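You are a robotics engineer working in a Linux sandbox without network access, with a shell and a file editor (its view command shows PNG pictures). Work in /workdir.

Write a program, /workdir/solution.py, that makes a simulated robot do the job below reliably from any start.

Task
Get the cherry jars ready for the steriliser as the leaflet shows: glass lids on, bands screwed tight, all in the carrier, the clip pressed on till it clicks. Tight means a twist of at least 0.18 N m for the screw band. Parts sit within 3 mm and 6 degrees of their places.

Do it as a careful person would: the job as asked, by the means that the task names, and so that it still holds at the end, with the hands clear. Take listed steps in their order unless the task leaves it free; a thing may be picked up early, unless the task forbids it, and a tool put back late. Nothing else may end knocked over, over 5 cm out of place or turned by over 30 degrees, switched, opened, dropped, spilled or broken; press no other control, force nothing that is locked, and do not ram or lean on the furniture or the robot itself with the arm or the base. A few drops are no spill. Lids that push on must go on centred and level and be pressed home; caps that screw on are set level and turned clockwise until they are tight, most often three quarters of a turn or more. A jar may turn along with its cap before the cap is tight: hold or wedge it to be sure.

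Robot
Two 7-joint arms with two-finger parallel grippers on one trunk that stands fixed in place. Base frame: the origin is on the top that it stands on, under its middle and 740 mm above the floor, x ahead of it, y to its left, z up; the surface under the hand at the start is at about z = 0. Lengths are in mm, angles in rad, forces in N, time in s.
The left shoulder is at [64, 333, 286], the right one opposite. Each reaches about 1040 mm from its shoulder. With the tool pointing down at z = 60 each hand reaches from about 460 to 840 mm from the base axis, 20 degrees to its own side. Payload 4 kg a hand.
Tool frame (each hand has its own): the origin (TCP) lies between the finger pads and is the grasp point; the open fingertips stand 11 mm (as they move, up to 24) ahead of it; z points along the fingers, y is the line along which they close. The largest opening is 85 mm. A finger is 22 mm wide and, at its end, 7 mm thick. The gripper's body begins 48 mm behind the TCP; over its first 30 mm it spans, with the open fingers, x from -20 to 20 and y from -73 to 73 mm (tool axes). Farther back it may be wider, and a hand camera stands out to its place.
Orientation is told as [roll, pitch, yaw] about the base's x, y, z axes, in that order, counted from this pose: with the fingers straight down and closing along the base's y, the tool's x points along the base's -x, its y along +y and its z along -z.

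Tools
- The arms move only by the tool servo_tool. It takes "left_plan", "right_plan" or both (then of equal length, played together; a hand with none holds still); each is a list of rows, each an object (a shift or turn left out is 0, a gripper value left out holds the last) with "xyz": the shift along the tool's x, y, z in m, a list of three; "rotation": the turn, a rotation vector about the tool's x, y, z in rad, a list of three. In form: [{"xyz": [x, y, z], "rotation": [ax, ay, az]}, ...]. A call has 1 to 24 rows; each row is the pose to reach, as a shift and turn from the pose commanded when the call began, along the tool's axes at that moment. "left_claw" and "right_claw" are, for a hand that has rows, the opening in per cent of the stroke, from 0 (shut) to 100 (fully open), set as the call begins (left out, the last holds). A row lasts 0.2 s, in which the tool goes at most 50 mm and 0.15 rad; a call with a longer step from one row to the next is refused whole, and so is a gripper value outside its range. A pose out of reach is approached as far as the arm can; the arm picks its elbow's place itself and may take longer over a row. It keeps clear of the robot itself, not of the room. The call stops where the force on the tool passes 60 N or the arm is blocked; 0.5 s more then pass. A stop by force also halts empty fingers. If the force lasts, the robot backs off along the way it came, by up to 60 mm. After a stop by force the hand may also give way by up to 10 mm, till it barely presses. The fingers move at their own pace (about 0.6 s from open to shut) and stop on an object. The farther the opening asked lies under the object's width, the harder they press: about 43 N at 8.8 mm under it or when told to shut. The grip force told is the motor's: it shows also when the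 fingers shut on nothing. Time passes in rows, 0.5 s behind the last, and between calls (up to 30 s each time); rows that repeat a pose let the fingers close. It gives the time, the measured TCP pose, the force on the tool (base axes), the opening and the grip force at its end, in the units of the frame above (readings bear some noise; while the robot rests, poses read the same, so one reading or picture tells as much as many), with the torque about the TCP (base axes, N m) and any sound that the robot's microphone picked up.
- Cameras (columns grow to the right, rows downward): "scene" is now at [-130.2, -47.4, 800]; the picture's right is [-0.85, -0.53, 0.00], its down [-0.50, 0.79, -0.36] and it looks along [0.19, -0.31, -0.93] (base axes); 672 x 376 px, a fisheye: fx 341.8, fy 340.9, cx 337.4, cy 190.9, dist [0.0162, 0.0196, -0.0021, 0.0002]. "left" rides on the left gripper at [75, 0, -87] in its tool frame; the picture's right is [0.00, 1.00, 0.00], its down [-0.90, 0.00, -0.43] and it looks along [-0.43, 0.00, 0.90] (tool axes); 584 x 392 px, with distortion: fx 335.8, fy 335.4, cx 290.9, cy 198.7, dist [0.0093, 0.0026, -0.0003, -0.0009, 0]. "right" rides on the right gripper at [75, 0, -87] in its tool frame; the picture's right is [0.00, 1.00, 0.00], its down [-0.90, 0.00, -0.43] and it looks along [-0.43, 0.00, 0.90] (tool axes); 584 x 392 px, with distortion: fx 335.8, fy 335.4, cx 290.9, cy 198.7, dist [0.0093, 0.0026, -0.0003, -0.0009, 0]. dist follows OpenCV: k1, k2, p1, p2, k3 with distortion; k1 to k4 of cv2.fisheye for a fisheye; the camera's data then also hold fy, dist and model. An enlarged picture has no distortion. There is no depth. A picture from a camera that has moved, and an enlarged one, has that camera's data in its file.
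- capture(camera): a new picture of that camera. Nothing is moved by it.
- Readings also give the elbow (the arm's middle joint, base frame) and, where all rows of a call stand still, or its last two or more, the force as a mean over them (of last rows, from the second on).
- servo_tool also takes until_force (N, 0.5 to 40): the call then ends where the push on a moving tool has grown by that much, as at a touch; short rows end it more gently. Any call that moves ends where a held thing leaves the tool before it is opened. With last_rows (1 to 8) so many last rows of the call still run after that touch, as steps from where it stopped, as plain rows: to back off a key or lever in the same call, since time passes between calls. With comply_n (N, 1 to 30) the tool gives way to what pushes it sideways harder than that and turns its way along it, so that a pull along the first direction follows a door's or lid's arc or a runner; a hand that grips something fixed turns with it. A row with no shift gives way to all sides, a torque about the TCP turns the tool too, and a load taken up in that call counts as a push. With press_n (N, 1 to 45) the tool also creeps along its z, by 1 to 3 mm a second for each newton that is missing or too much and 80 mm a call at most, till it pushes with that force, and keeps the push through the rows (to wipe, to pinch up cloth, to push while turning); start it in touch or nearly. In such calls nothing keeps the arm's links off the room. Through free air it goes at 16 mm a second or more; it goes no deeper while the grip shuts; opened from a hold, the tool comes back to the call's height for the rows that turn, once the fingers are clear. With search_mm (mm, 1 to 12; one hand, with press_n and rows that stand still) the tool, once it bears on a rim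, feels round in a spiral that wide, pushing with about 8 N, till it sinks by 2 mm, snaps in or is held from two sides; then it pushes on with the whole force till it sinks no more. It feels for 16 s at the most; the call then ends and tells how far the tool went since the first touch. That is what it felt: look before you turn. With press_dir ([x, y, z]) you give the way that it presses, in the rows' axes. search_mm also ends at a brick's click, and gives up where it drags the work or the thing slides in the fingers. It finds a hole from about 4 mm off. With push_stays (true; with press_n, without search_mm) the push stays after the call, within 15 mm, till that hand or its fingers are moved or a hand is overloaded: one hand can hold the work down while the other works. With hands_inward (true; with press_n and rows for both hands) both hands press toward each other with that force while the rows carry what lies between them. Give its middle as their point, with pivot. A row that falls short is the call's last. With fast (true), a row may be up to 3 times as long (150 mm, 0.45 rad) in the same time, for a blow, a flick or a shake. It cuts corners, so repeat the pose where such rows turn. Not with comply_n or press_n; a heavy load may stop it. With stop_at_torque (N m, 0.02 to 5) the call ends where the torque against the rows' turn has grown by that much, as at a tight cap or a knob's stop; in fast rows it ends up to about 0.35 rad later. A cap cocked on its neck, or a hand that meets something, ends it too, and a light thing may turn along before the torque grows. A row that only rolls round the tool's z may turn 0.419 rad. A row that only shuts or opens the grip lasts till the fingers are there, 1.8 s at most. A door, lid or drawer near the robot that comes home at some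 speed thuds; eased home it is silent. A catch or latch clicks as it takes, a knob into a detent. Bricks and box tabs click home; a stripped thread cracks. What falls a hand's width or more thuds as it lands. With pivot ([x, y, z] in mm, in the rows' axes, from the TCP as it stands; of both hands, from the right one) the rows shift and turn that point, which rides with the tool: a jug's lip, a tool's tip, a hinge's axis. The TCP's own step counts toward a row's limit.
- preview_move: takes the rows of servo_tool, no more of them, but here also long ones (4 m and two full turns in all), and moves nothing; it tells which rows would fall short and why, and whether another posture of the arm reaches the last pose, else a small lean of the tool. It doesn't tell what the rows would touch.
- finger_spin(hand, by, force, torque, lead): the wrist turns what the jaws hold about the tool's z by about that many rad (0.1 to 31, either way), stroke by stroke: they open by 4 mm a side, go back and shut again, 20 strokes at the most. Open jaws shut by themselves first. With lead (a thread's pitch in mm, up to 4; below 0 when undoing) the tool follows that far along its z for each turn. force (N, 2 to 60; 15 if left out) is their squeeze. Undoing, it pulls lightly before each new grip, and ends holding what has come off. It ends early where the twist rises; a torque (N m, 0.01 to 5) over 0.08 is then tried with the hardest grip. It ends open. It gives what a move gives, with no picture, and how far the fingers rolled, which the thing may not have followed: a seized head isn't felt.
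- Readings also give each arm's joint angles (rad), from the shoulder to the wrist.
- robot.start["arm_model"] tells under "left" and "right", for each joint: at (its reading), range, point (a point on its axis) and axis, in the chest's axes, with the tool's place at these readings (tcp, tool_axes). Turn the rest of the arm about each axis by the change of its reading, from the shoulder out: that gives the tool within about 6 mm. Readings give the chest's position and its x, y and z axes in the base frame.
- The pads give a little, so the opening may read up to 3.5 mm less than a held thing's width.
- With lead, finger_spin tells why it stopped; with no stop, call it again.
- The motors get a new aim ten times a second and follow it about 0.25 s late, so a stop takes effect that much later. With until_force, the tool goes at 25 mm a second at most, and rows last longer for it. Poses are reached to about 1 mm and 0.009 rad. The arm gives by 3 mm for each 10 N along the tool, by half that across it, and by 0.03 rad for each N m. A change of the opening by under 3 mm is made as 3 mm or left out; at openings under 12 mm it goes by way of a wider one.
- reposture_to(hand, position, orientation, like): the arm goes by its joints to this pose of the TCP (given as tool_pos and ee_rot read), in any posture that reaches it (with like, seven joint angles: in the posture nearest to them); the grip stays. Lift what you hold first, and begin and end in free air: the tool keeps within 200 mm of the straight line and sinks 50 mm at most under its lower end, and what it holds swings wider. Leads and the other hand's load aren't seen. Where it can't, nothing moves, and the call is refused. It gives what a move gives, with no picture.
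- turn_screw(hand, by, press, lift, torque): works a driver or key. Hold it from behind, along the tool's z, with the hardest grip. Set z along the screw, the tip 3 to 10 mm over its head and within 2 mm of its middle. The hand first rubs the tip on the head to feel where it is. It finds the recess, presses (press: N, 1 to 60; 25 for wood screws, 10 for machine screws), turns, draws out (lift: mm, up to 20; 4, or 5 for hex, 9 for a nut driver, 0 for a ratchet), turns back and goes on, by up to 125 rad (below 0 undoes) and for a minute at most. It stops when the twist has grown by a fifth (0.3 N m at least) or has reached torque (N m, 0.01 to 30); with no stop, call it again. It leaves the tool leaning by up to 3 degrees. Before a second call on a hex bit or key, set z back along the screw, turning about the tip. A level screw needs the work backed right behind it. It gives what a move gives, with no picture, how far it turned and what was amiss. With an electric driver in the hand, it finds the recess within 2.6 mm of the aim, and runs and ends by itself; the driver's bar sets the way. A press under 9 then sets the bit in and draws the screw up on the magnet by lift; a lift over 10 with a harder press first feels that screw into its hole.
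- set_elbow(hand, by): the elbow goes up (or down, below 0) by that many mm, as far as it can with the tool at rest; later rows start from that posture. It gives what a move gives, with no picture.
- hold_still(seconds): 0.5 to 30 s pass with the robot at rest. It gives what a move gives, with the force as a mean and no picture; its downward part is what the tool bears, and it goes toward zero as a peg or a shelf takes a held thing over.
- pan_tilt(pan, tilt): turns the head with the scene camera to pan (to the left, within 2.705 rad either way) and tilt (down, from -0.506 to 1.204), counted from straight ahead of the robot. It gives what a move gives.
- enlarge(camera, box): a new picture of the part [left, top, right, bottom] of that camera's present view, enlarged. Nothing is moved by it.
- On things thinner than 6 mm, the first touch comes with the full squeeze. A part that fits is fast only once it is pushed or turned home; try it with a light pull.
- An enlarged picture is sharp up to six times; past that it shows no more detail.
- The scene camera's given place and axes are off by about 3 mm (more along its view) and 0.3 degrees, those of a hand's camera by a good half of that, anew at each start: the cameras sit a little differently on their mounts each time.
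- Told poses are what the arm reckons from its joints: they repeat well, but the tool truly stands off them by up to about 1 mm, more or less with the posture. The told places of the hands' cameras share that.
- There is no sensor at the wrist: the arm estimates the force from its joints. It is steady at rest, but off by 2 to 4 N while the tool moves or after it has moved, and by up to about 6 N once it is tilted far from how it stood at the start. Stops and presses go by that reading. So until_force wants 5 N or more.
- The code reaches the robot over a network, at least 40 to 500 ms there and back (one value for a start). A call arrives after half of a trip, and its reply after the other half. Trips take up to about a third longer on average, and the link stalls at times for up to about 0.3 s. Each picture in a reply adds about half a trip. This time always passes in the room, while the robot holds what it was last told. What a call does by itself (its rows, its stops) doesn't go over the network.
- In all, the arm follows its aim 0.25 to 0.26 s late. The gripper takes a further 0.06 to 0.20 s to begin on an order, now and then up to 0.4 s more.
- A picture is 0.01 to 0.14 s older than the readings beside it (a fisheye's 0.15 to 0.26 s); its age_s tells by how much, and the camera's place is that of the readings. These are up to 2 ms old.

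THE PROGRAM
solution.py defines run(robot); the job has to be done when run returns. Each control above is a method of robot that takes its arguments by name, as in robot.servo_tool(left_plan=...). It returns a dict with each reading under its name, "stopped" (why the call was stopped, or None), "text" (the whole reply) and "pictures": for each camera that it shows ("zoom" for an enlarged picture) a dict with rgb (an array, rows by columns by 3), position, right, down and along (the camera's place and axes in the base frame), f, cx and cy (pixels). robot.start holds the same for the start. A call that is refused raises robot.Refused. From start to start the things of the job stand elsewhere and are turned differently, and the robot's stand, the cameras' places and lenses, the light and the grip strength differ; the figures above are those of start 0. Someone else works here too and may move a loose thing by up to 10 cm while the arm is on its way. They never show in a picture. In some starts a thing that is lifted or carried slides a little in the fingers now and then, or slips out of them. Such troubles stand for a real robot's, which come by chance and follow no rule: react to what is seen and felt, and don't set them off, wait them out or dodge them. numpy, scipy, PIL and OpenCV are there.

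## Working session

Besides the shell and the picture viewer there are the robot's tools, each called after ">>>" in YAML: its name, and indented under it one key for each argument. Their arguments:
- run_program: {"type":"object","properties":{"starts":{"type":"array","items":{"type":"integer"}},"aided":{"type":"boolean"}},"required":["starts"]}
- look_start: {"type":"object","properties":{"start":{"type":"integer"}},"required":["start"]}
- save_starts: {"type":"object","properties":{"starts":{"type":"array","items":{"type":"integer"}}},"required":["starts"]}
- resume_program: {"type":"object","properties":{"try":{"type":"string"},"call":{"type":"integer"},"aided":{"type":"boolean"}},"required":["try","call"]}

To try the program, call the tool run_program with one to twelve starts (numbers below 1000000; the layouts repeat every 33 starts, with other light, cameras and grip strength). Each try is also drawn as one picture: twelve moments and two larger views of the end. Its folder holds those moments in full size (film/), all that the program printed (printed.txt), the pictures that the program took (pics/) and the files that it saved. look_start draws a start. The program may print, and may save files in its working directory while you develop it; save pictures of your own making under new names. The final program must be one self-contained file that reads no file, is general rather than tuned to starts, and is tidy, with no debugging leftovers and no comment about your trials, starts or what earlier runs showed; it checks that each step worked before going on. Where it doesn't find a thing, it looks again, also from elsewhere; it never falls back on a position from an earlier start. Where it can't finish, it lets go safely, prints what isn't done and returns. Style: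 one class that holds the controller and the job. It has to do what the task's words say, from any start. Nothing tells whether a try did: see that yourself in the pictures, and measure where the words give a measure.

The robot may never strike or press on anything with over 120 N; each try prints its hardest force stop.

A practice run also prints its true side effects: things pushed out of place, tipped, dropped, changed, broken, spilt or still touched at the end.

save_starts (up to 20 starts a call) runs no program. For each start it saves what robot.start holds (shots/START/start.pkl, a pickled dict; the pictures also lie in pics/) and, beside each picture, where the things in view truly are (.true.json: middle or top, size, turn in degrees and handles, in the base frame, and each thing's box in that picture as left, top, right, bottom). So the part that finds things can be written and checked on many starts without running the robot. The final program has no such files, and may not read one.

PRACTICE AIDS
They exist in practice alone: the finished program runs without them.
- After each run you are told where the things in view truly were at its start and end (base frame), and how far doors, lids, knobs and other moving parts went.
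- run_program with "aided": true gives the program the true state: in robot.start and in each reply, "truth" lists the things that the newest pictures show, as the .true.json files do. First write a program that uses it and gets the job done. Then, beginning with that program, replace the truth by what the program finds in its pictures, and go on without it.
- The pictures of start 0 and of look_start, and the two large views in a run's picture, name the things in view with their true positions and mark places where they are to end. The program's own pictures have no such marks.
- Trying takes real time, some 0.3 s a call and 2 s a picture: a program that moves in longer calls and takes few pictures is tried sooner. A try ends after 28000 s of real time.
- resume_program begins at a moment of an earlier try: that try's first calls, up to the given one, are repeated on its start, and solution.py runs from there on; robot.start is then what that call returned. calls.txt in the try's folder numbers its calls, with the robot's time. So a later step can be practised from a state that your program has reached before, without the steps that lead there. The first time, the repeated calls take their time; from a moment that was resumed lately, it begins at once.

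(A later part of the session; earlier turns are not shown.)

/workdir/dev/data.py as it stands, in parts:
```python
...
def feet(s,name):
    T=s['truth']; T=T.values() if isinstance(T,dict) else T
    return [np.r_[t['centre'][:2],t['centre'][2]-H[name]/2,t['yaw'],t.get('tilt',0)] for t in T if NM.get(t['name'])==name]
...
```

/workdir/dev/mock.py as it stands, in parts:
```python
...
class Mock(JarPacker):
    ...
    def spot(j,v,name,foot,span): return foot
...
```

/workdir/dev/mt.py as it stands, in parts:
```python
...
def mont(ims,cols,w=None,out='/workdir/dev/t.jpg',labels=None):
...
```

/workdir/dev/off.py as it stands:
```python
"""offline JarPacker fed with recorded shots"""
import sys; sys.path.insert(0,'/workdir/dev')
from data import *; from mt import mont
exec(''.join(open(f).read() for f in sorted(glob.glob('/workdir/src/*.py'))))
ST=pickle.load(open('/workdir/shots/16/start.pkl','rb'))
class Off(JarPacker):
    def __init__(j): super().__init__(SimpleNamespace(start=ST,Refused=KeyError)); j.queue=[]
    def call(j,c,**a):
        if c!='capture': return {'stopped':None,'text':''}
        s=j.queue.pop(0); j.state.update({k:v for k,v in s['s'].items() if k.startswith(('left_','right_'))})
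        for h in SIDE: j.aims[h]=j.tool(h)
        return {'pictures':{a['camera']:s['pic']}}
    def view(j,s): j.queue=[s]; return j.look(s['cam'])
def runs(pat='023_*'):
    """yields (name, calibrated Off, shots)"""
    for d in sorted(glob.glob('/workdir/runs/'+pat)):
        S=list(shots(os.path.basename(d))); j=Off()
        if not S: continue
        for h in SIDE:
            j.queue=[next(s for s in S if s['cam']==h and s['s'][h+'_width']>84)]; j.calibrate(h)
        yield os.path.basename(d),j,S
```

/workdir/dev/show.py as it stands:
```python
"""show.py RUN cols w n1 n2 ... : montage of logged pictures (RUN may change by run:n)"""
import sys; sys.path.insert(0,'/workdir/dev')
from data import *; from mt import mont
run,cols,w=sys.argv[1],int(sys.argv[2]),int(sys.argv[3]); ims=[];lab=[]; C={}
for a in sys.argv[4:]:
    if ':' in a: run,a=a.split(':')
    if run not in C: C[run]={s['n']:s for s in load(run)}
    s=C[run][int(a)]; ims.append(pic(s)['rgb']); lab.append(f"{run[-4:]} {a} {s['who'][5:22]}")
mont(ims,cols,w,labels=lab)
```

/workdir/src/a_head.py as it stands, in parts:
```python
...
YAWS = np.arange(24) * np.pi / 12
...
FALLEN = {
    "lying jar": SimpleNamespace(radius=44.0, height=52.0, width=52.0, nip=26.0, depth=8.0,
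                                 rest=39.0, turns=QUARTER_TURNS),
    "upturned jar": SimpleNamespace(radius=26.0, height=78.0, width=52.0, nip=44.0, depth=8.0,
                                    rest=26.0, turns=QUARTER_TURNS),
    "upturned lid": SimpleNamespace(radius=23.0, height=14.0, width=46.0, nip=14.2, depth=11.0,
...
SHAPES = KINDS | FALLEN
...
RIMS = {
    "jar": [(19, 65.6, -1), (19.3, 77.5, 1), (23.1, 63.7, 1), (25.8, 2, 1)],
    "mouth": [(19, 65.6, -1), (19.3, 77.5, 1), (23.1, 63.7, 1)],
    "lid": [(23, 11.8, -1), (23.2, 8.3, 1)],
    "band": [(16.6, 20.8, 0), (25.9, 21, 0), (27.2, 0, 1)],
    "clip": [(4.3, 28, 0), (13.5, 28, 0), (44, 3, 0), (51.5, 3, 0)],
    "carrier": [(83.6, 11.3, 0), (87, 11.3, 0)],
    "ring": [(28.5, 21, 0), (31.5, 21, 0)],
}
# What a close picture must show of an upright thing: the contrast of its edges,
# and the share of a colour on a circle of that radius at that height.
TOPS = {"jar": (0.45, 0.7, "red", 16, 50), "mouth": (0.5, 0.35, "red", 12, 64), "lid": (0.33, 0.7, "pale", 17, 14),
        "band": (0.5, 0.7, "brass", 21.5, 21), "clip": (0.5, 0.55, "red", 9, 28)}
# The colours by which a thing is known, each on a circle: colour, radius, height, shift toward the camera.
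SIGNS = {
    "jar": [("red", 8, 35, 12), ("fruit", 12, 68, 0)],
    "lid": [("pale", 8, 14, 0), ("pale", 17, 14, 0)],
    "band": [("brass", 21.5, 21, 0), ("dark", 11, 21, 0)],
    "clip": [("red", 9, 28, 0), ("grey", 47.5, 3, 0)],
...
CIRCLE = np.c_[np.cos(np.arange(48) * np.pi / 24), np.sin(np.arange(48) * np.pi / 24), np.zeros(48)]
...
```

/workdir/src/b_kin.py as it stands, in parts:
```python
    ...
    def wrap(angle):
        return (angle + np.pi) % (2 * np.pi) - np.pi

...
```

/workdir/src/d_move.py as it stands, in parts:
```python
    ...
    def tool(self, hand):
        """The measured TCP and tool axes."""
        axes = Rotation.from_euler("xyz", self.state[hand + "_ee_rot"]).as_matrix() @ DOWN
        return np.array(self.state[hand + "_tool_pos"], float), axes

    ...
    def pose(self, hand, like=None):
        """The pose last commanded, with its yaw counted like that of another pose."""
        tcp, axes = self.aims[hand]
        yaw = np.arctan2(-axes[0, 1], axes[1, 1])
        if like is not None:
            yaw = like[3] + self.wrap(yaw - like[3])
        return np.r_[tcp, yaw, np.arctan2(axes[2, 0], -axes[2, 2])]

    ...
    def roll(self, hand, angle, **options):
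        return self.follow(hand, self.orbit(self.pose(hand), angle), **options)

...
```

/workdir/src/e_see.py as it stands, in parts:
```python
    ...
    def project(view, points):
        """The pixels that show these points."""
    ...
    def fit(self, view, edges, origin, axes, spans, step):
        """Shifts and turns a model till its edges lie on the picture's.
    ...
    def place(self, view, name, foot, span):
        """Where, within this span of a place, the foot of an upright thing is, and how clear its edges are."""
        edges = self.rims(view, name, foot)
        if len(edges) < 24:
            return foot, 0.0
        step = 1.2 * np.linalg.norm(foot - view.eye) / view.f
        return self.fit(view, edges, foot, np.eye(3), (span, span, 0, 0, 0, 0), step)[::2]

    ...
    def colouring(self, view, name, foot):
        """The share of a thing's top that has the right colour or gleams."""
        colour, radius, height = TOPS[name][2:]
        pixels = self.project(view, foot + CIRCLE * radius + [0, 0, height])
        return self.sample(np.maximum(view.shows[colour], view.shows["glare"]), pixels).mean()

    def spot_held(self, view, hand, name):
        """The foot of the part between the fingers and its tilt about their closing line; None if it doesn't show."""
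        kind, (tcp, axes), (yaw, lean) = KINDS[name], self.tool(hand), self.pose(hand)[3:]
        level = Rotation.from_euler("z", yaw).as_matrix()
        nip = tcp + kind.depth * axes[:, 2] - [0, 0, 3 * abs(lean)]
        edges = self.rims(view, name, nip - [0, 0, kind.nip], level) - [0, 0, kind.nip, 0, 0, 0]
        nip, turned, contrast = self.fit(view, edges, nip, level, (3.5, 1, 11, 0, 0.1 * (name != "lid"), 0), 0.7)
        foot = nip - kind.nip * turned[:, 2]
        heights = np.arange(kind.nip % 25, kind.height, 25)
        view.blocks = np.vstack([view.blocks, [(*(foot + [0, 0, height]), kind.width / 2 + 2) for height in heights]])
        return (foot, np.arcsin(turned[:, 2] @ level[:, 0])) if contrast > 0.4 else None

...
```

>>> run_program:
  starts: [16,100]
  aided: true

```text
start 16: the program ran to its end; ended at 762 s after 289 calls; force stops 0; side effects: none; picture: runs/033_start16/film.png
truly, at the start (base frame, mm): jar carrier middle [276.0, 61.0, 57.0], turned 98.0 degrees; cherry jar middle [443.0, 331.0, 39.0], turned -89.0 degrees; glass lid middle [172.0, -122.0, 7.0], turned 107.0 degrees; cherry jar middle [470.0, 167.0, 39.0], turned -63.0 degrees; glass lid middle [315.0, -317.0, 7.0], turned 79.0 degrees; cherry jar middle [270.0, 236.0, 39.0], turned -13.0 degrees; glass lid middle [529.0, -206.0, 7.0], turned 113.0 degrees; screw band middle [500.0, 70.0, 11.0], turned 111.0 degrees; screw band middle [316.0, -160.0, 11.0], turned 83.0 degrees; screw band middle [207.0, -294.0, 11.0], turned -73.0 degrees; spring clip middle [497.0, -89.0, 14.0], turned -80.0 degrees; jar leaflet middle [650.0, 119.0, 133.0], turned -82.0 degrees
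truly, at the end (base frame, mm): jar carrier middle [276.0, 61.0, 57.0], turned 98.0 degrees; cherry jar middle [443.0, 331.0, 39.0], turned -89.0 degrees; glass lid middle [182.0, -49.0, 7.0], turned 71.0 degrees; cherry jar middle [400.0, 221.0, 39.0], turned 9.0 degrees; glass lid middle [315.0, -317.0, 7.0], turned 79.0 degrees; cherry jar middle [270.0, 236.0, 39.0], turned -13.0 degrees; glass lid middle [529.0, -206.0, 7.0], turned 113.0 degrees; screw band middle [500.0, 70.0, 11.0], turned 111.0 degrees; screw band middle [316.0, -134.0, 11.0], turned 11.0 degrees; screw band middle [207.0, -294.0, 11.0], turned -73.0 degrees; spring clip middle [497.0, -89.0, 14.0], turned -80.0 degrees; domed lid middle [292.0, 727.0, 18.0], turned -82.0 degrees; knurled nut middle [155.0, 698.0, 6.0], turned -82.0 degrees; scrap dish middle [241.0, 579.0, 11.0], turned -82.0 degrees; crank middle [150.0, 581.0, 17.0], turned -82.0 degrees

start 100: the program ran to its end; ended at 777 s after 318 calls; force stops 0; side effects: none; picture: runs/033_start100/film.png
truly, at the start (base frame, mm): jar carrier middle [213.0, 45.0, 57.0], turned -167.0 degrees; cherry jar middle [425.0, 114.0, 39.0], turned -151.0 degrees; glass lid middle [170.0, -206.0, 7.0], turned -41.0 degrees; cherry jar middle [245.0, 314.0, 39.0], turned 28.0 degrees; glass lid middle [15.0, -90.0, 7.0], turned -14.0 degrees; cherry jar middle [402.0, 236.0, 39.0], turned -135.0 degrees; glass lid middle [235.0, -366.0, 7.0], turned -7.0 degrees; screw band middle [404.0, -10.0, 11.0], turned -168.0 degrees; screw band middle [76.0, -182.0, 11.0], turned 51.0 degrees; screw band middle [433.0, -320.0, 11.0], turned 49.0 degrees; spring clip middle [326.0, -194.0, 14.0], turned -74.0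 degrees; jar leaflet middle [600.0, -71.0, 133.0], turned -103.0 degrees
truly, at the end (base frame, mm): jar carrier middle [213.0, 45.0, 57.0], turned -167.0 degrees; cherry jar middle [419.0, 80.0, 39.0], turned -136.0 degrees; glass lid middle [241.0, -98.0, 7.0], turned -144.0 degrees; cherry jar middle [245.0, 314.0, 39.0], turned 28.0 degrees; glass lid middle [15.0, -90.0, 7.0], turned -14.0 degrees; cherry jar middle [402.0, 236.0, 39.0], turned -135.0 degrees; glass lid middle [235.0, -366.0, 7.0], turned -7.0 degrees; screw band middle [379.0, -48.0, 11.0], turned -121.0 degrees; screw band middle [76.0, -182.0, 11.0], turned 51.0 degrees; screw band middle [433.0, -320.0, 11.0], turned 49.0 degrees; spring clip middle [326.0, -194.0, 14.0], turned -74.0 degrees; knurled nut middle [340.0, 645.0, 6.0], turned -103.0 degrees
```

```bash
cd /workdir; grep -h -e 'EVENT' -e CLOSE runs/033_*/log.txt | grep -v 'EVENT survey' | cut -c1-200
```

```text
EVENT turned fake lid -0.8 1.18 -> ('lid', [411.0, -95.0, 7.0], -90.0, 180) off [-9.  5.] head 2.36
CLOSE 42 upturned lid 2.356 411.0 -95.0
CLOSE 46 upturned lid 2.356 411.0 -95.0
CLOSE 50 upturned lid 2.356 411.0 -95.0
EVENT turned upturned lid -0.8 1.18 -> ('lid', [241.0, -98.0, 7.0], -144.0, 0) off [21.  2.] head -2.88
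EVENT fail take band 
EVENT turned fake band -0.6 0.97 -> ('band', [426.0, -96.0, 11.0], -158.0, 0) off [ 66. -36.] head 0.79
EVENT turned fake band -0.6 0.97 -> ('band', [424.0, 5.0, 28.0], 150.0, 90) off [4. 5.] head -2.09
CLOSE 123 lying band 4.189 424.0 5.0
CLOSE 127 lying band 4.189 424.0 5.0
CLOSE 131 lying band 4.189 424.0 5.0
EVENT turned lying band -0.1 1.05 -> ('band', [421.0, 0.0, 20.0], 150.0, 157) off [1. 0.] head -2.36
CLOSE 157 upturned band 3.927 421.0 0.0
CLOSE 161 upturned band 3.927 421.0 0.0
CLOSE 165 upturned band 3.927 421.0 0.0
EVENT turned upturned band -0.88 1.27 -> ('band', [379.0, -48.0, 11.0], -121.0, 0) off [-1. 12.] head -1.05
EVENT turned fake jar 0.6 -0.97 -> ('jar', [388.0, 59.0, 25.0], -154.0, 91) off [ 8. -1.] head 2.09
CLOSE 219 lying jar 8.378 388.0 59.0
CLOSE 223 lying jar 8.378 388.0 59.0
CLOSE 227 lying jar 8.378 388.0 59.0
EVENT turned lying jar -0.2 1.37 -> ('jar', [442.0, 40.0, 39.0], 168.0, 180) off [2. 0.] head 2.62
CLOSE 253 upturned jar 2.618 442.0 40.0
CLOSE 257 upturned jar 2.618 442.0 40.0
CLOSE 261 upturned jar 2.618 442.0 40.0
EVENT turned upturned jar -0.5 1.07 -> ('jar', [444.0, 36.0, 25.0], -134.0, 91) off [ 4. -4.] head -0.79
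CLOSE 288 lying jar 5.498 444.0 36.0
CLOSE 292 lying jar 5.498 444.0 36.0
CLOSE 296 lying jar 5.498 444.0 36.0
EVENT turned lying jar -0.2 1.37 -> ('jar', [419.0, 80.0, 39.0], -136.0, 0) off [-1.  0.] head 2.62
EVENT turned fake lid -0.8 1.18 -> ('lid', [151.0, -39.0, 7.0], 130.0, 180) off [11.  1.] head -0.26
CLOSE 42 upturned lid 6.021 151.0 -39.0
CLOSE 46 upturned lid 6.021 151.0 -39.0
CLOSE 50 upturned lid 6.021 151.0 -39.0
EVENT turned upturned lid -0.8 1.18 -> ('lid', [182.0, -49.0, 7.0], 71.0, 0) off [22. -9.] head 2.88
EVENT turned fake band -0.6 0.97 -> ('band', [367.0, -105.0, 28.0], -75.0, 90) off [ 7. -5.] head -2.88
CLOSE 100 lying band 3.403 367.0 -105.0
CLOSE 104 lying band 3.403 367.0 -105.0
CLOSE 108 lying band 3.403 367.0 -105.0
EVENT turned lying band -0.1 1.05 -> ('band', [355.0, -104.0, 11.0], -136.0, 180) off [-5. -4.] head -2.88
CLOSE 134 upturned band 3.403 355.0 -104.0
CLOSE 138 upturned band 3.403 355.0 -104.0
CLOSE 142 upturned band 3.403 355.0 -104.0
EVENT turned upturned band -0.88 1.27 -> ('band', [316.0, -134.0, 11.0], 11.0, 0) off [16.  6.] head -2.36
EVENT turned fake jar -0.5 1.07 -> ('jar', [388.0, 224.0, 26.0], -165.0, 90) off [-12.   4.] head -1.31
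CLOSE 189 lying jar 4.974 388.0 224.0
CLOSE 193 lying jar 4.974 388.0 224.0
CLOSE 197 lying jar 4.974 388.0 224.0
EVENT turned lying jar -0.2 1.37 -> ('jar', [400.0, 222.0, 39.0], 103.0, 180) off [0. 2.] head -1.57
CLOSE 221 upturned jar 4.712 400.0 222.0
CLOSE 225 upturned jar 4.712 400.0 222.0
CLOSE 229 upturned jar 4.712 400.0 222.0
EVENT turned upturned jar -0.5 1.07 -> ('jar', [396.0, 224.0, 26.0], 15.0, 90) off [-4.  4.] head 1.83
CLOSE 258 lying jar 8.116 396.0 224.0
CLOSE 262 lying jar 8.116 396.0 224.0
CLOSE 266 lying jar 8.116 396.0 224.0
EVENT turned lying jar -0.2 1.37 -> ('jar', [400.0, 221.0, 39.0], 9.0, 0) off [0. 1.] head -1.57
```

```bash
cd /workdir && python dev/show.py 033_start100 4 480 42 46 123 127 157 161 219 223 253 257 033_start16:42 100 134 189 221 258
```

```text
(no output)
```

View /workdir/dev/t.jpg

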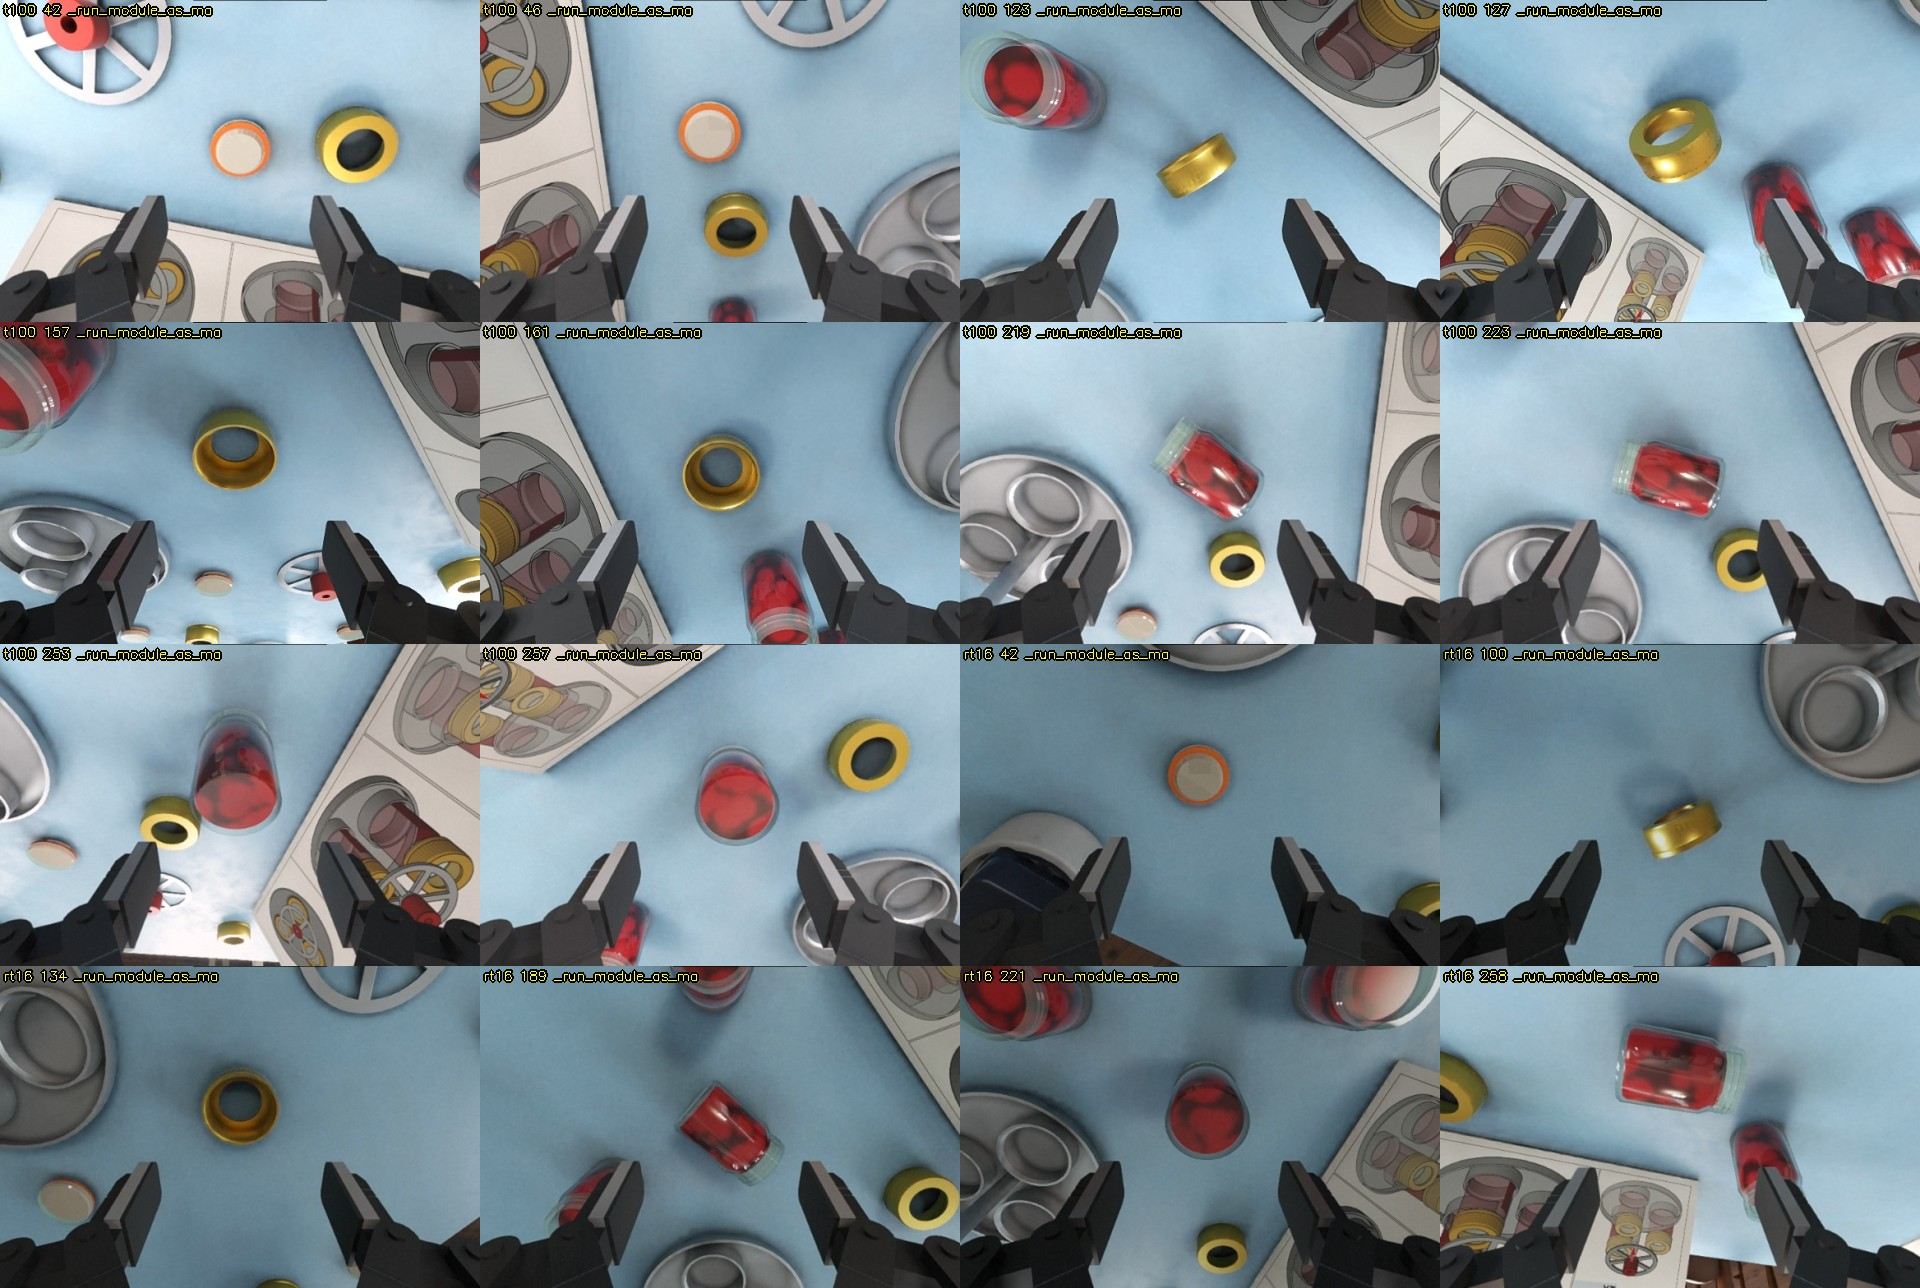

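```bash
cd /workdir && for r in 033_start100 033_start16; do python - $r <<'E'
import sys,re,ast,numpy as np
L=open(f'/workdir/runs/{sys.argv[1]}/log.txt').read().split('\n'); tabs=[]
for l in L:
    if l.startswith('TABLE'): tabs.append(l)
    if l.startswith('EVENT turned'):
        t=ast.literal_eval(re.search(r"-> (\(.*\)) off",l).group(1))
        out=[]
        for tb in tabs:
            P=ast.literal_eval(re.search(r"(\[\('.*\)\])",tb).group(1)); p=min(P,key=lambda p:np.hypot(*np.subtract(p[1],t[1][:2])))
            out.append((tb.split()[1],len(P),p[0],np.subtract(p[1],t[1][:2]).tolist(),p[2]))
        print(t[0],t[3],out[-3:]); tabs=[]
E
done; cat dev/evalsurvey.py dev/mt.py
```

```text
lid 180 [('5', 10, 'band', [-12.0, 87.0], 0.8), ('5', 10, 'lid', [4.0, -4.0], 0.56)]
lid 0 [('5', 10, 'lid', [-1.0, -1.0], 0.42)]
band 0 [('5', 10, 'band', [6.0, -4.0], 0.8)]
band 90 [('5', 10, 'band', [16.0, -3.0], 0.27)]
band 157 [('5', 10, 'band', [2.0, -4.0], 0.4)]
band 0 [('5', 10, 'band', [-6.0, 1.0], 0.79)]
jar 91 [('5', 10, 'jar', [-6.0, -7.0], 0.38)]
jar 180 [('5', 10, 'jar', [16.0, 6.0], 0.45)]
jar 91 [('5', 10, 'jar', [-8.0, -10.0], 0.45)]
jar 0 [('5', 10, 'jar', [-6.0, 3.0], 0.58)]
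lid 180 [('5', 10, 'lid', [23.0, -82.0], 0.49), ('5', 10, 'lid', [-3.0, 2.0], 0.43)]
lid 0 [('5', 10, 'lid', [3.0, 4.0], 0.49)]
band 90 [('5', 10, 'band', [17.0, 0.0], 0.26)]
band 180 [('5', 10, 'band', [0.0, 5.0], 0.65)]
band 0 [('5', 10, 'band', [-3.0, 1.0], 0.81)]
jar 90 [('5', 10, 'jar', [-15.0, 16.0], 0.34)]
jar 180 [('5', 10, 'jar', [15.0, 11.0], 0.43)]
jar 90 [('5', 10, 'jar', [-20.0, 3.0], 0.28)]
jar 0 [('5', 10, 'jar', [0.0, 6.0], 0.62)]
import sys,time; sys.path.insert(0,'/workdir/dev')
from off import *
np.set_printoptions(suppress=True,linewidth=200)
ims=[];lab=[]
for name,j,S in runs(sys.argv[1]):
    st=int(name.split('start')[1]); T={'truth':things(st%33)}
    S=[s for s in S if 'survey' in s['who'] and 'calib' not in s['who']][:5]; V=[j.view(s) for s in S]; t0=time.time(); j.read_table(V)
    out=[]
    for p in j.loose:
        F=feet(T,p.kind); e=min(np.hypot(*(f[:2]-p.at[:2])) for f in F) if F else 999
        out.append(f'{p.kind[0]}{p.rating:.2f}/{e:.0f}')
    fp=max([(round(float(r),2),n) for r,n,f,_ in j.found if all(p.kind!=n or np.linalg.norm(p.at-f)>20 for p in j.loose)],default=None)
    c=feet(T,'carrier')[0]; ce=np.hypot(*(c[:2]-j.carrier[:2])); ae=np.degrees(j.wrap(3*(j.carrier[2]-np.radians(c[3]+90)))/3)
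    L=[t for t in T['truth'] if t['name']=='jar leaflet'][0]; f=np.radians(L['yaw']+90); d=np.array([np.cos(f),np.sin(f)]); m=np.array(L['centre'][:2])-96.5*d
    le=[(int((l[:2]-m)@d),int((l[:2]-m)@[-d[1],d[0]]),int(np.degrees(j.wrap(l[2]-f))),int(l[3])) for l in map(np.array,j.leaflets)]
    print(st,len(j.loose),'min',min(out,key=lambda o:o[1:5]),'maxerr',max(out,key=lambda o:int(o.split('/')[1])),'next',fp,f'car {ce:.0f} {ae:.0f}',le,'tab',np.round(j.table[1]),int(np.degrees(j.wrap(2*(np.radians(j.table[2]+90*(j.table[1][0]>j.table[1][1]))-f))/2)),'cl',len(j.clutter),f'{time.time()-t0:.0f}s',flush=True)
    x,y=np.meshgrid(np.arange(900,-450,-4.),np.arange(1100,-900,-4.),indexing='ij'); P=np.stack([x,y,0*x],-1); top=np.zeros(x.shape+(3,),np.uint8)
    for v in(V[2],V[4],V[3]):
        c=j.sample(v.rgb,j.project(v,P)); ok=c.sum(-1)>0; top[ok]=c[ok]
    px=lambda p:(int((1100-p[1])/4),int((900-p[0])/4))
    for c in j.clutter: cv2.circle(top,px(c),int(c[2]/4),(255,int(255-c[3]),0),1)
    for p in j.loose: cv2.circle(top,px(p.at),int(KINDS[p.kind].radius/4+2),(0,200,0),1)
    for l in j.leaflets: w=np.array([-np.sin(l[2]),np.cos(l[2])])*l[3]; cv2.line(top,px(l[:2]+w),px(l[:2]-w),(255,0,255),2)
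    cv2.polylines(top,[np.array([px(p) for p in cv2.boxPoints(j.table)])],True,(0,0,255)); ims.append(top); lab.append(st)
mont(ims,3,labels=lab)
import cv2,numpy as np
def mont(ims,cols,w=None,out='/workdir/dev/t.jpg',labels=None):
    o=[]
    for k,im in enumerate(ims):
        im=np.ascontiguousarray(im)
        if im.ndim==2: im=np.dstack([im]*3)
        im=np.clip(im,0,255).astype(np.uint8)
        if w: im=cv2.resize(im,(w,int(im.shape[0]*w/im.shape[1])),interpolation=cv2.INTER_AREA if w<im.shape[1] else cv2.INTER_CUBIC)
        if labels: im=im.copy(); cv2.putText(im,str(labels[k]),(3,14),0,0.45,(0,0,0),3); cv2.putText(im,str(labels[k]),(3,14),0,0.45,(255,255,0),1)
        o.append(im)
    H=max(i.shape[0] for i in o);W=max(i.shape[1] for i in o)
    o=[np.pad(i,((0,H-i.shape[0]),(0,W-i.shape[1]),(0,0))) for i in o]
    while len(o)%cols: o.append(o[0]*0)
    cv2.imwrite(out,np.vstack([np.hstack(o[i:i+cols]) for i in range(0,len(o),cols)])[...,::-1],[1,90])
```

```bash
cd /workdir && cat > /tmp/c1.py <<'E'
import sys; sys.path.insert(0,'/workdir/dev')
from off import *
ims=[];lab=[]
for name,j,S in runs('033_*'):
    S={s['n']:s for s in S}
    for l in open(f'runs/{name}/log.txt'):
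        if l.startswith('CLOSE'):
            _,n,a,k,h,x,y=l.split(); v=j.view(S[int(n)]); at=np.array([float(x),float(y),0])
            f,c=j.place(v,k,j.place(v,k,at,24)[0],1)
            print(name,n,a,k,'upright fit',round(c,2),round(j.colouring(v,k,f),2),(f-at).round(),j.spot(v,k,at,24) is not None)
            u=j.project(v,at+[0,0,SHAPES[a+' '+k].height/2]).astype(int)
            r=45 if k=='lid' else 65 if k=='band' else 95
            im=np.pad(v.rgb,((100,100),(100,100),(0,0)))[u[1]+100-r:u[1]+100+r,u[0]+100-r:u[0]+100+r]; ims.append(cv2.resize(im,(240,240),interpolation=cv2.INTER_CUBIC)); lab.append(n)
mont(ims,6,300,labels=lab)
E
python /tmp/c1.py
```

```text
033_start100 42 upturned lid upright fit 0.66 0.95 [-2.  0.  0.] True
033_start100 46 upturned lid upright fit 0.66 1.0 [-0. -1.  0.] True
033_start100 50 upturned lid upright fit 0.68 0.97 [0. 3. 0.] True
033_start100 123 lying band upright fit 0.32 0.44 [-0. -5.  0.] False
033_start100 127 lying band upright fit 0.38 1.0 [ 9. 11.  0.] False
033_start100 131 lying band upright fit 0.38 0.64 [1. 7. 0.] False
033_start100 157 upturned band upright fit 0.5 0.77 [-0. -0.  0.] True
033_start100 161 upturned band upright fit 0.58 0.94 [-1. -1.  0.] True
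033_start100 165 upturned band upright fit 0.64 1.0 [-2. -0.  0.] True
033_start100 219 lying jar upright fit 0.39 0.9 [11.  3.  0.] False
033_start100 223 lying jar upright fit 0.41 0.95 [5. 6. 0.] False
033_start100 227 lying jar upright fit 0.34 0.98 [-16.   1.   0.] False
033_start100 253 upturned jar upright fit 0.37 0.89 [  2. -12.   0.] False
033_start100 257 upturned jar upright fit 0.38 0.89 [-9.  1.  0.] False
033_start100 261 upturned jar upright fit 0.34 0.99 [ -4. -10.   0.] False
033_start100 288 lying jar upright fit 0.4 1.0 [-9. -0.  0.] False
033_start100 292 lying jar upright fit 0.48 0.95 [ 2. -2.  0.] True
033_start100 296 lying jar upright fit 0.43 0.91 [-7. 12.  0.] False
033_start16 42 upturned lid upright fit 0.68 0.74 [1. 2. 0.] True
033_start16 46 upturned lid upright fit 0.68 0.71 [1. 2. 0.] True
033_start16 50 upturned lid upright fit 0.68 0.85 [ 2. -0.  0.] True
033_start16 100 lying band upright fit 0.4 0.49 [3. 2. 0.] False
033_start16 104 lying band upright fit 0.41 0.71 [-15.  -6.   0.] False
033_start16 108 lying band upright fit 0.31 0.43 [-4.  5.  0.] False
033_start16 134 upturned band upright fit 0.6 0.89 [-0. -0.  0.] True
033_start16 138 upturned band upright fit 0.63 1.0 [-0. -1.  0.] True
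033_start16 142 upturned band upright fit 0.65 1.0 [ 1. -1.  0.] True
033_start16 189 lying jar upright fit 0.43 0.94 [7. 3. 0.] False
033_start16 193 lying jar upright fit 0.36 0.84 [-16.  13.   0.] False
033_start16 197 lying jar upright fit 0.37 0.99 [12. 15.  0.] False
033_start16 221 upturned jar upright fit 0.42 0.98 [ 2. -8.  0.] False
033_start16 225 upturned jar upright fit 0.43 1.0 [ 6. -7.  0.] False
033_start16 229 upturned jar upright fit 0.42 1.0 [ 3. -8.  0.] False
033_start16 258 lying jar upright fit 0.36 0.78 [-21.  -8.   0.] False
033_start16 262 lying jar upright fit 0.44 0.93 [-7.  2.  0.] False
033_start16 266 lying jar upright fit 0.39 0.86 [-10.  -3.   0.] False
```

View /workdir/dev/t.jpg

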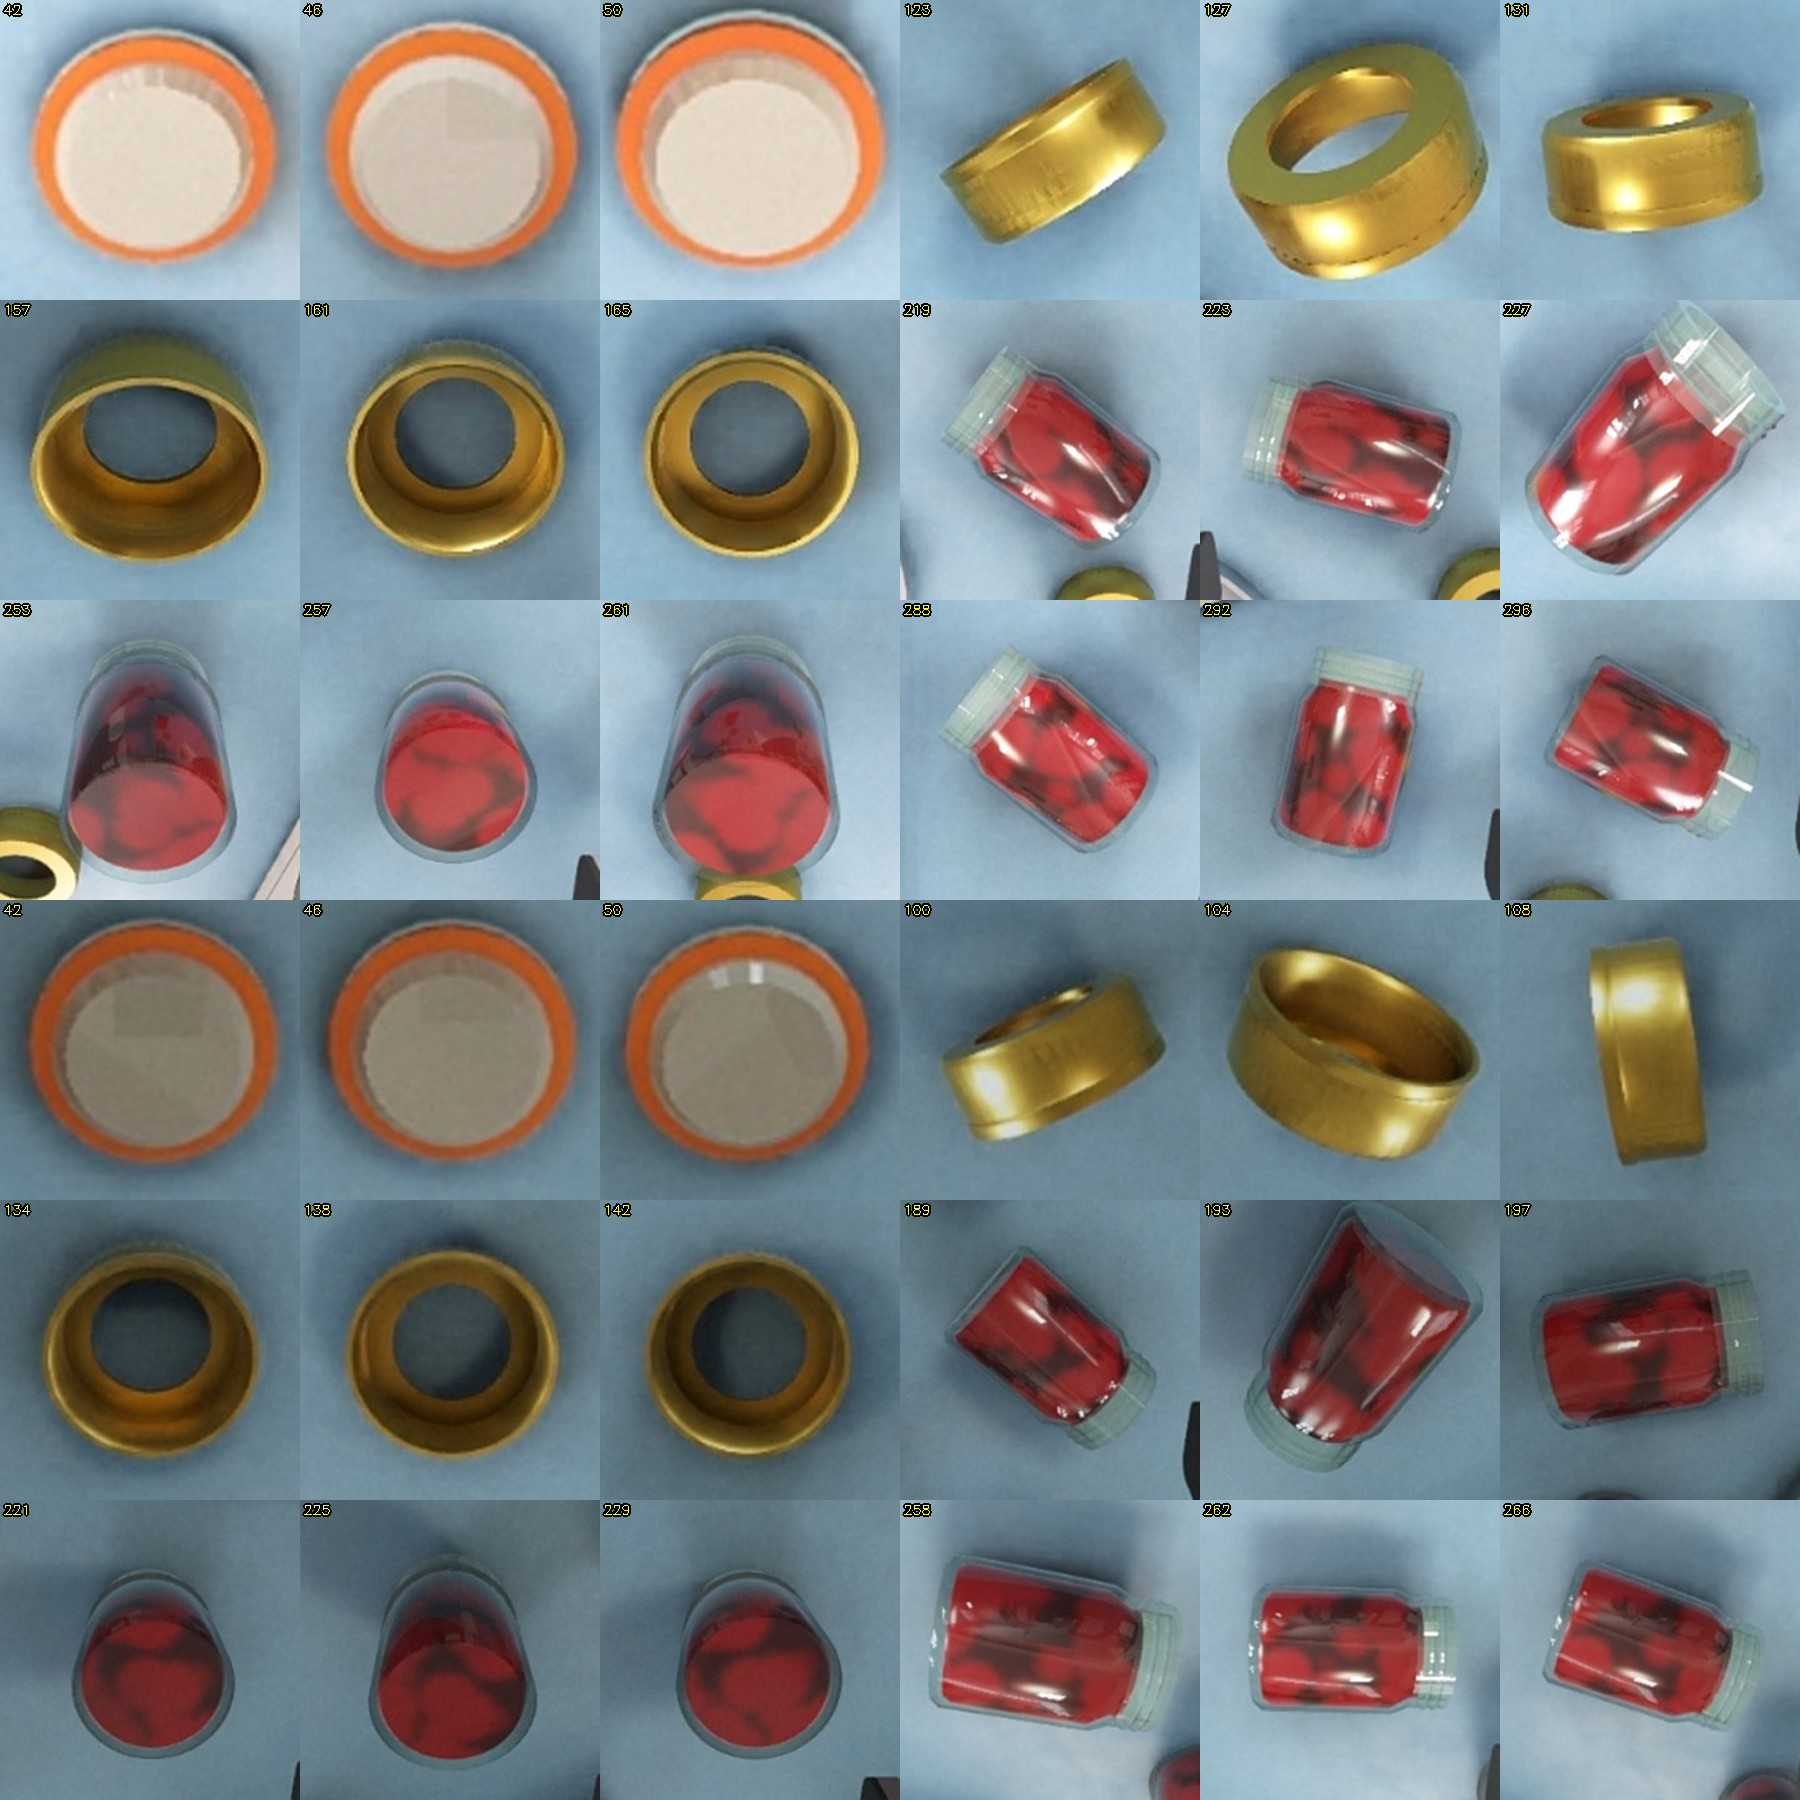

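```bash
cd /workdir && cp -r src bak/src_ctx7a && cat dev/ed.py && cat > /tmp/e1.py <<'E'
import sys; sys.path.insert(0,'/workdir/dev')
from ed import *
E
python - <<'E'
import re
p='/workdir/src/a_head.py'; s=open(p).read()
s=s.replace('''    "ring": [(28.5, 21, 0), (31.5, 21, 0)],
}
''','''    "ring": [(28.5, 21, 0), (31.5, 21, 0)],
    "upturned jar": [(23, 74.5, 0), (25.8, 76, -1)],
    "upturned lid": [(18.5, 9, 0), (22.5, 9, 0)],
    "upturned band": [(16.6, 1, -1), (25.2, 21, 0), (27.3, 21, -1)],
}
# The bodies that make the outline of a lying part, each by its circles: radius, place along the axis.
BODIES = {
    "lying jar": [[(23, -35.5), (23, 12), (19, 23)], [(23, 23), (23, 39)]],
    "lying band": [[(27.4, -10.5), (26.8, 10.5)]],
}
''')
open(p,'w').write(s)
p='/workdir/src/e_see.py'; s=open(p).read()
s=s.replace('''    def spot_held(self''','''    def outline(self, view, name, foot, axes):
        """The edges of a part that lies with its middle above this place and its top toward the first axis."""
        edges = []
        for circles in BODIES[name]:
            points = np.vstack([CIRCLE[:, ::-1] * radius + [along, 0, FALLEN[name].nip] for radius, along in circles])
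            pixels = self.project(view, foot + points @ axes.T).astype(np.float32)
            corners = points[cv2.convexHull(pixels, returnPoints=False).ravel()]
            for corner, side in zip(corners, np.roll(corners, 1, 0) - corners):
                length = np.linalg.norm(side)
                edges += [np.r_[corner + side * way / length, side / length] for way in np.arange(1, length, 3.5)]
        return np.array(edges)

    def attitudes(self, view, part):
        """Fits each way that a dropped part may stand or lie. Yields the contrast, shape, place and heading."""
        for shape in (shape for shape in SHAPES if shape.endswith(part.kind)):
            if shape in RIMS:
                foot, contrast = self.place(view, shape, self.place(view, shape, part.at, 28)[0], 1)
                yield contrast, shape, foot, 0.0
                continue
            for axes in Rotation.from_euler("z", YAWS).as_matrix():
                foot = part.at
                for span, turn, step in ((30, 0, 1.5), (3, 0.15, 1.0), (1, 0.03, 0.6)):
                    edges = self.outline(view, shape, foot, axes)
                    foot, axes, contrast = self.fit(view, edges, foot, axes, (span, span, 0, 0, 0, turn), step)
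                yield contrast, shape, foot, np.arctan2(axes[1, 0], axes[0, 0])

    def spot_held(self''')
open(p,'w').write(s)
E
cat > dev/evalfall.py <<'E'
import sys,time; sys.path.insert(0,'/workdir/dev')
from off import *
rng=np.random.default_rng(0)
def best(j,v,k,at):
    B={}
    for c,s,f,h in j.attitudes(v,SimpleNamespace(kind=k,at=at+np.r_[rng.uniform(-15,15,2),0])):
        if c>=B.get(s,(0,))[0]: B[s]=(c,f,h)
    return B
if sys.argv[1]=='f':
  for name,j,S in runs('033_*'):
    S={s['n']:s for s in S}
    for l in open(f'runs/{name}/log.txt'):
        if l.startswith('CLOSE'):
            _,n,a,k,h,x,y=l.split(); v=j.view(S[int(n)]); at=np.array([float(x),float(y),0]); t0=time.time(); B=best(j,v,k,at); c,f,hd=B[a+' '+k]
            print(n,a,k,{s[:3]:round(float(b[0]),2) for s,b in B.items()},(f-at)[:2].round(),round(float(j.wrap(hd-float(h))),2) if a=='lying' else '',f'{time.time()-t0:.0f}s',flush=True)
else:
  R={}
  for name,j,S in runs(sys.argv[1]):
    for s in S:
        if 'sight' not in s['who']: continue
        v=j.view(s); p,A=j.tool(s['cam'])
        C=[(np.hypot(*(f[:2]-p[:2])),k,f) for k in('jar','lid','band') for f in feet(s,k) if f[4]<5 and f[2]<2]
        if not C: continue
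        d,k,f=min(C,key=lambda c:c[0])
        if d>25: continue
        B=best(j,v,k,f[:3]*[1,1,0]); R.setdefault(k,[]).append((round(float(B[k][0]-max(b[0] for q,b in B.items() if q!=k)),2),name[-3:],s['n'],round(float(j.pose(s['cam'])[4]),1),[round(float(b[0]),2) for b in B.values()]))
  for k,r in R.items(): r.sort(); print(k,len(r),*r[:7],'median',r[len(r)//2],sep='\n  ')
E
export OMP_NUM_THREADS=1; (timeout 560 python dev/evalfall.py '026_*' > /tmp/up.txt 2>&1 &) ; python dev/evalfall.py f
```

```text
def sub(p,a,b):
    p='/workdir/src/'+p+'.py' if '/' not in p else p
    s=open(p).read(); assert s.count(a)==1,(p,s.count(a),a); open(p,'w').write(s.replace(a,b))
def meth(p,name,new):
    """replace a whole method"""
    import re
    p='/workdir/src/'+p+'.py'; s=open(p).read(); i=s.index('    def '+name+'(')
    m=re.search(r'\n(    def |    @|    # ---|\ndef )',s[i+5:]); k=i+5+m.start()+1 if m else len(s)
    open(p,'w').write(s[:i]+(new.strip('\n')+'\n'+('\n' if m else '') if new else '')+s[k:])
42 upturned lid {'lid': 0.66, 'upt': 0.66} [-0.  0.]  0s
46 upturned lid {'lid': 0.66, 'upt': 0.7} [0. 0.]  0s
50 upturned lid {'lid': 0.68, 'upt': 0.63} [-0.  1.]  0s
123 lying band {'ban': 0.31, 'lyi': 0.68, 'upt': 0.29} [ 1. -0.] -0.01 1s
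127 lying band {'ban': 0.38, 'lyi': 0.69, 'upt': 0.43} [0. 1.] 0.0 1s
131 lying band {'ban': 0.38, 'lyi': 0.65, 'upt': 0.35} [0. 0.] -0.01 1s
157 upturned band {'ban': 0.5, 'lyi': 0.48, 'upt': 0.76} [0. 0.]  1s
161 upturned band {'ban': 0.58, 'lyi': 0.55, 'upt': 0.71} [-2. -1.]  1s
165 upturned band {'ban': 0.64, 'lyi': 0.55, 'upt': 0.71} [-1. -0.]  1s
219 lying jar {'jar': 0.4, 'lyi': 0.46, 'upt': 0.43} [  6. -12.] 3.11 2s
223 lying jar {'jar': 0.41, 'lyi': 0.47, 'upt': 0.42} [-0.  1.] -0.0 2s
227 lying jar {'jar': 0.37, 'lyi': 0.46, 'upt': 0.33} [-1.  1.] 0.01 2s
253 upturned jar {'jar': 0.37, 'lyi': 0.43, 'upt': 0.51} [-1.  2.]  2s
257 upturned jar {'jar': 0.38, 'lyi': 0.34, 'upt': 0.58} [ 1. -0.]  2s
261 upturned jar {'jar': 0.34, 'lyi': 0.38, 'upt': 0.5} [-0.  1.]  2s
288 lying jar {'jar': 0.4, 'lyi': 0.46, 'upt': 0.4} [ 1. -1.] 0.03 2s
292 lying jar {'jar': 0.48, 'lyi': 0.53, 'upt': 0.38} [ 2. -0.] 0.02 2s
296 lying jar {'jar': 0.43, 'lyi': 0.46, 'upt': 0.43} [1. 0.] 0.02 2s
42 upturned lid {'lid': 0.68, 'upt': 0.7} [1. 1.]  0s
46 upturned lid {'lid': 0.68, 'upt': 0.69} [0. 1.]  0s
50 upturned lid {'lid': 0.68, 'upt': 0.71} [1. 0.]  0s
100 lying band {'ban': 0.4, 'lyi': 0.62, 'upt': 0.35} [ 0. -0.] 0.01 1s
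104 lying band {'ban': 0.41, 'lyi': 0.67, 'upt': 0.5} [-0. -0.] -0.01 1s
108 lying band {'ban': 0.31, 'lyi': 0.68, 'upt': 0.28} [0. 0.] 0.0 1s
134 upturned band {'ban': 0.6, 'lyi': 0.53, 'upt': 0.73} [1. 1.]  1s
138 upturned band {'ban': 0.63, 'lyi': 0.52, 'upt': 0.71} [-1. -1.]  1s
142 upturned band {'ban': 0.64, 'lyi': 0.51, 'upt': 0.71} [ 1. -0.]  1s
189 lying jar {'jar': 0.43, 'lyi': 0.52, 'upt': 0.43} [ 1. -3.] -0.0 2s
193 lying jar {'jar': 0.36, 'lyi': 0.49, 'upt': 0.37} [ 0. -0.] -0.01 2s
197 lying jar {'jar': 0.37, 'lyi': 0.54, 'upt': 0.44} [ 1. -1.] 0.01 2s
221 upturned jar {'jar': 0.42, 'lyi': 0.37, 'upt': 0.62} [-1.  1.]  2s
225 upturned jar {'jar': 0.43, 'lyi': 0.37, 'upt': 0.59} [-2.  0.]  2s
229 upturned jar {'jar': 0.42, 'lyi': 0.37, 'upt': 0.63} [-1.  1.]  2s
258 lying jar {'jar': 0.36, 'lyi': 0.48, 'upt': 0.45} [-1.  2.] 0.0 2s
262 lying jar {'jar': 0.44, 'lyi': 0.5, 'upt': 0.43} [-1.  2.] -0.0 2s
266 lying jar {'jar': 0.39, 'lyi': 0.5, 'upt': 0.44} [  3. -11.] 3.12 2s
```

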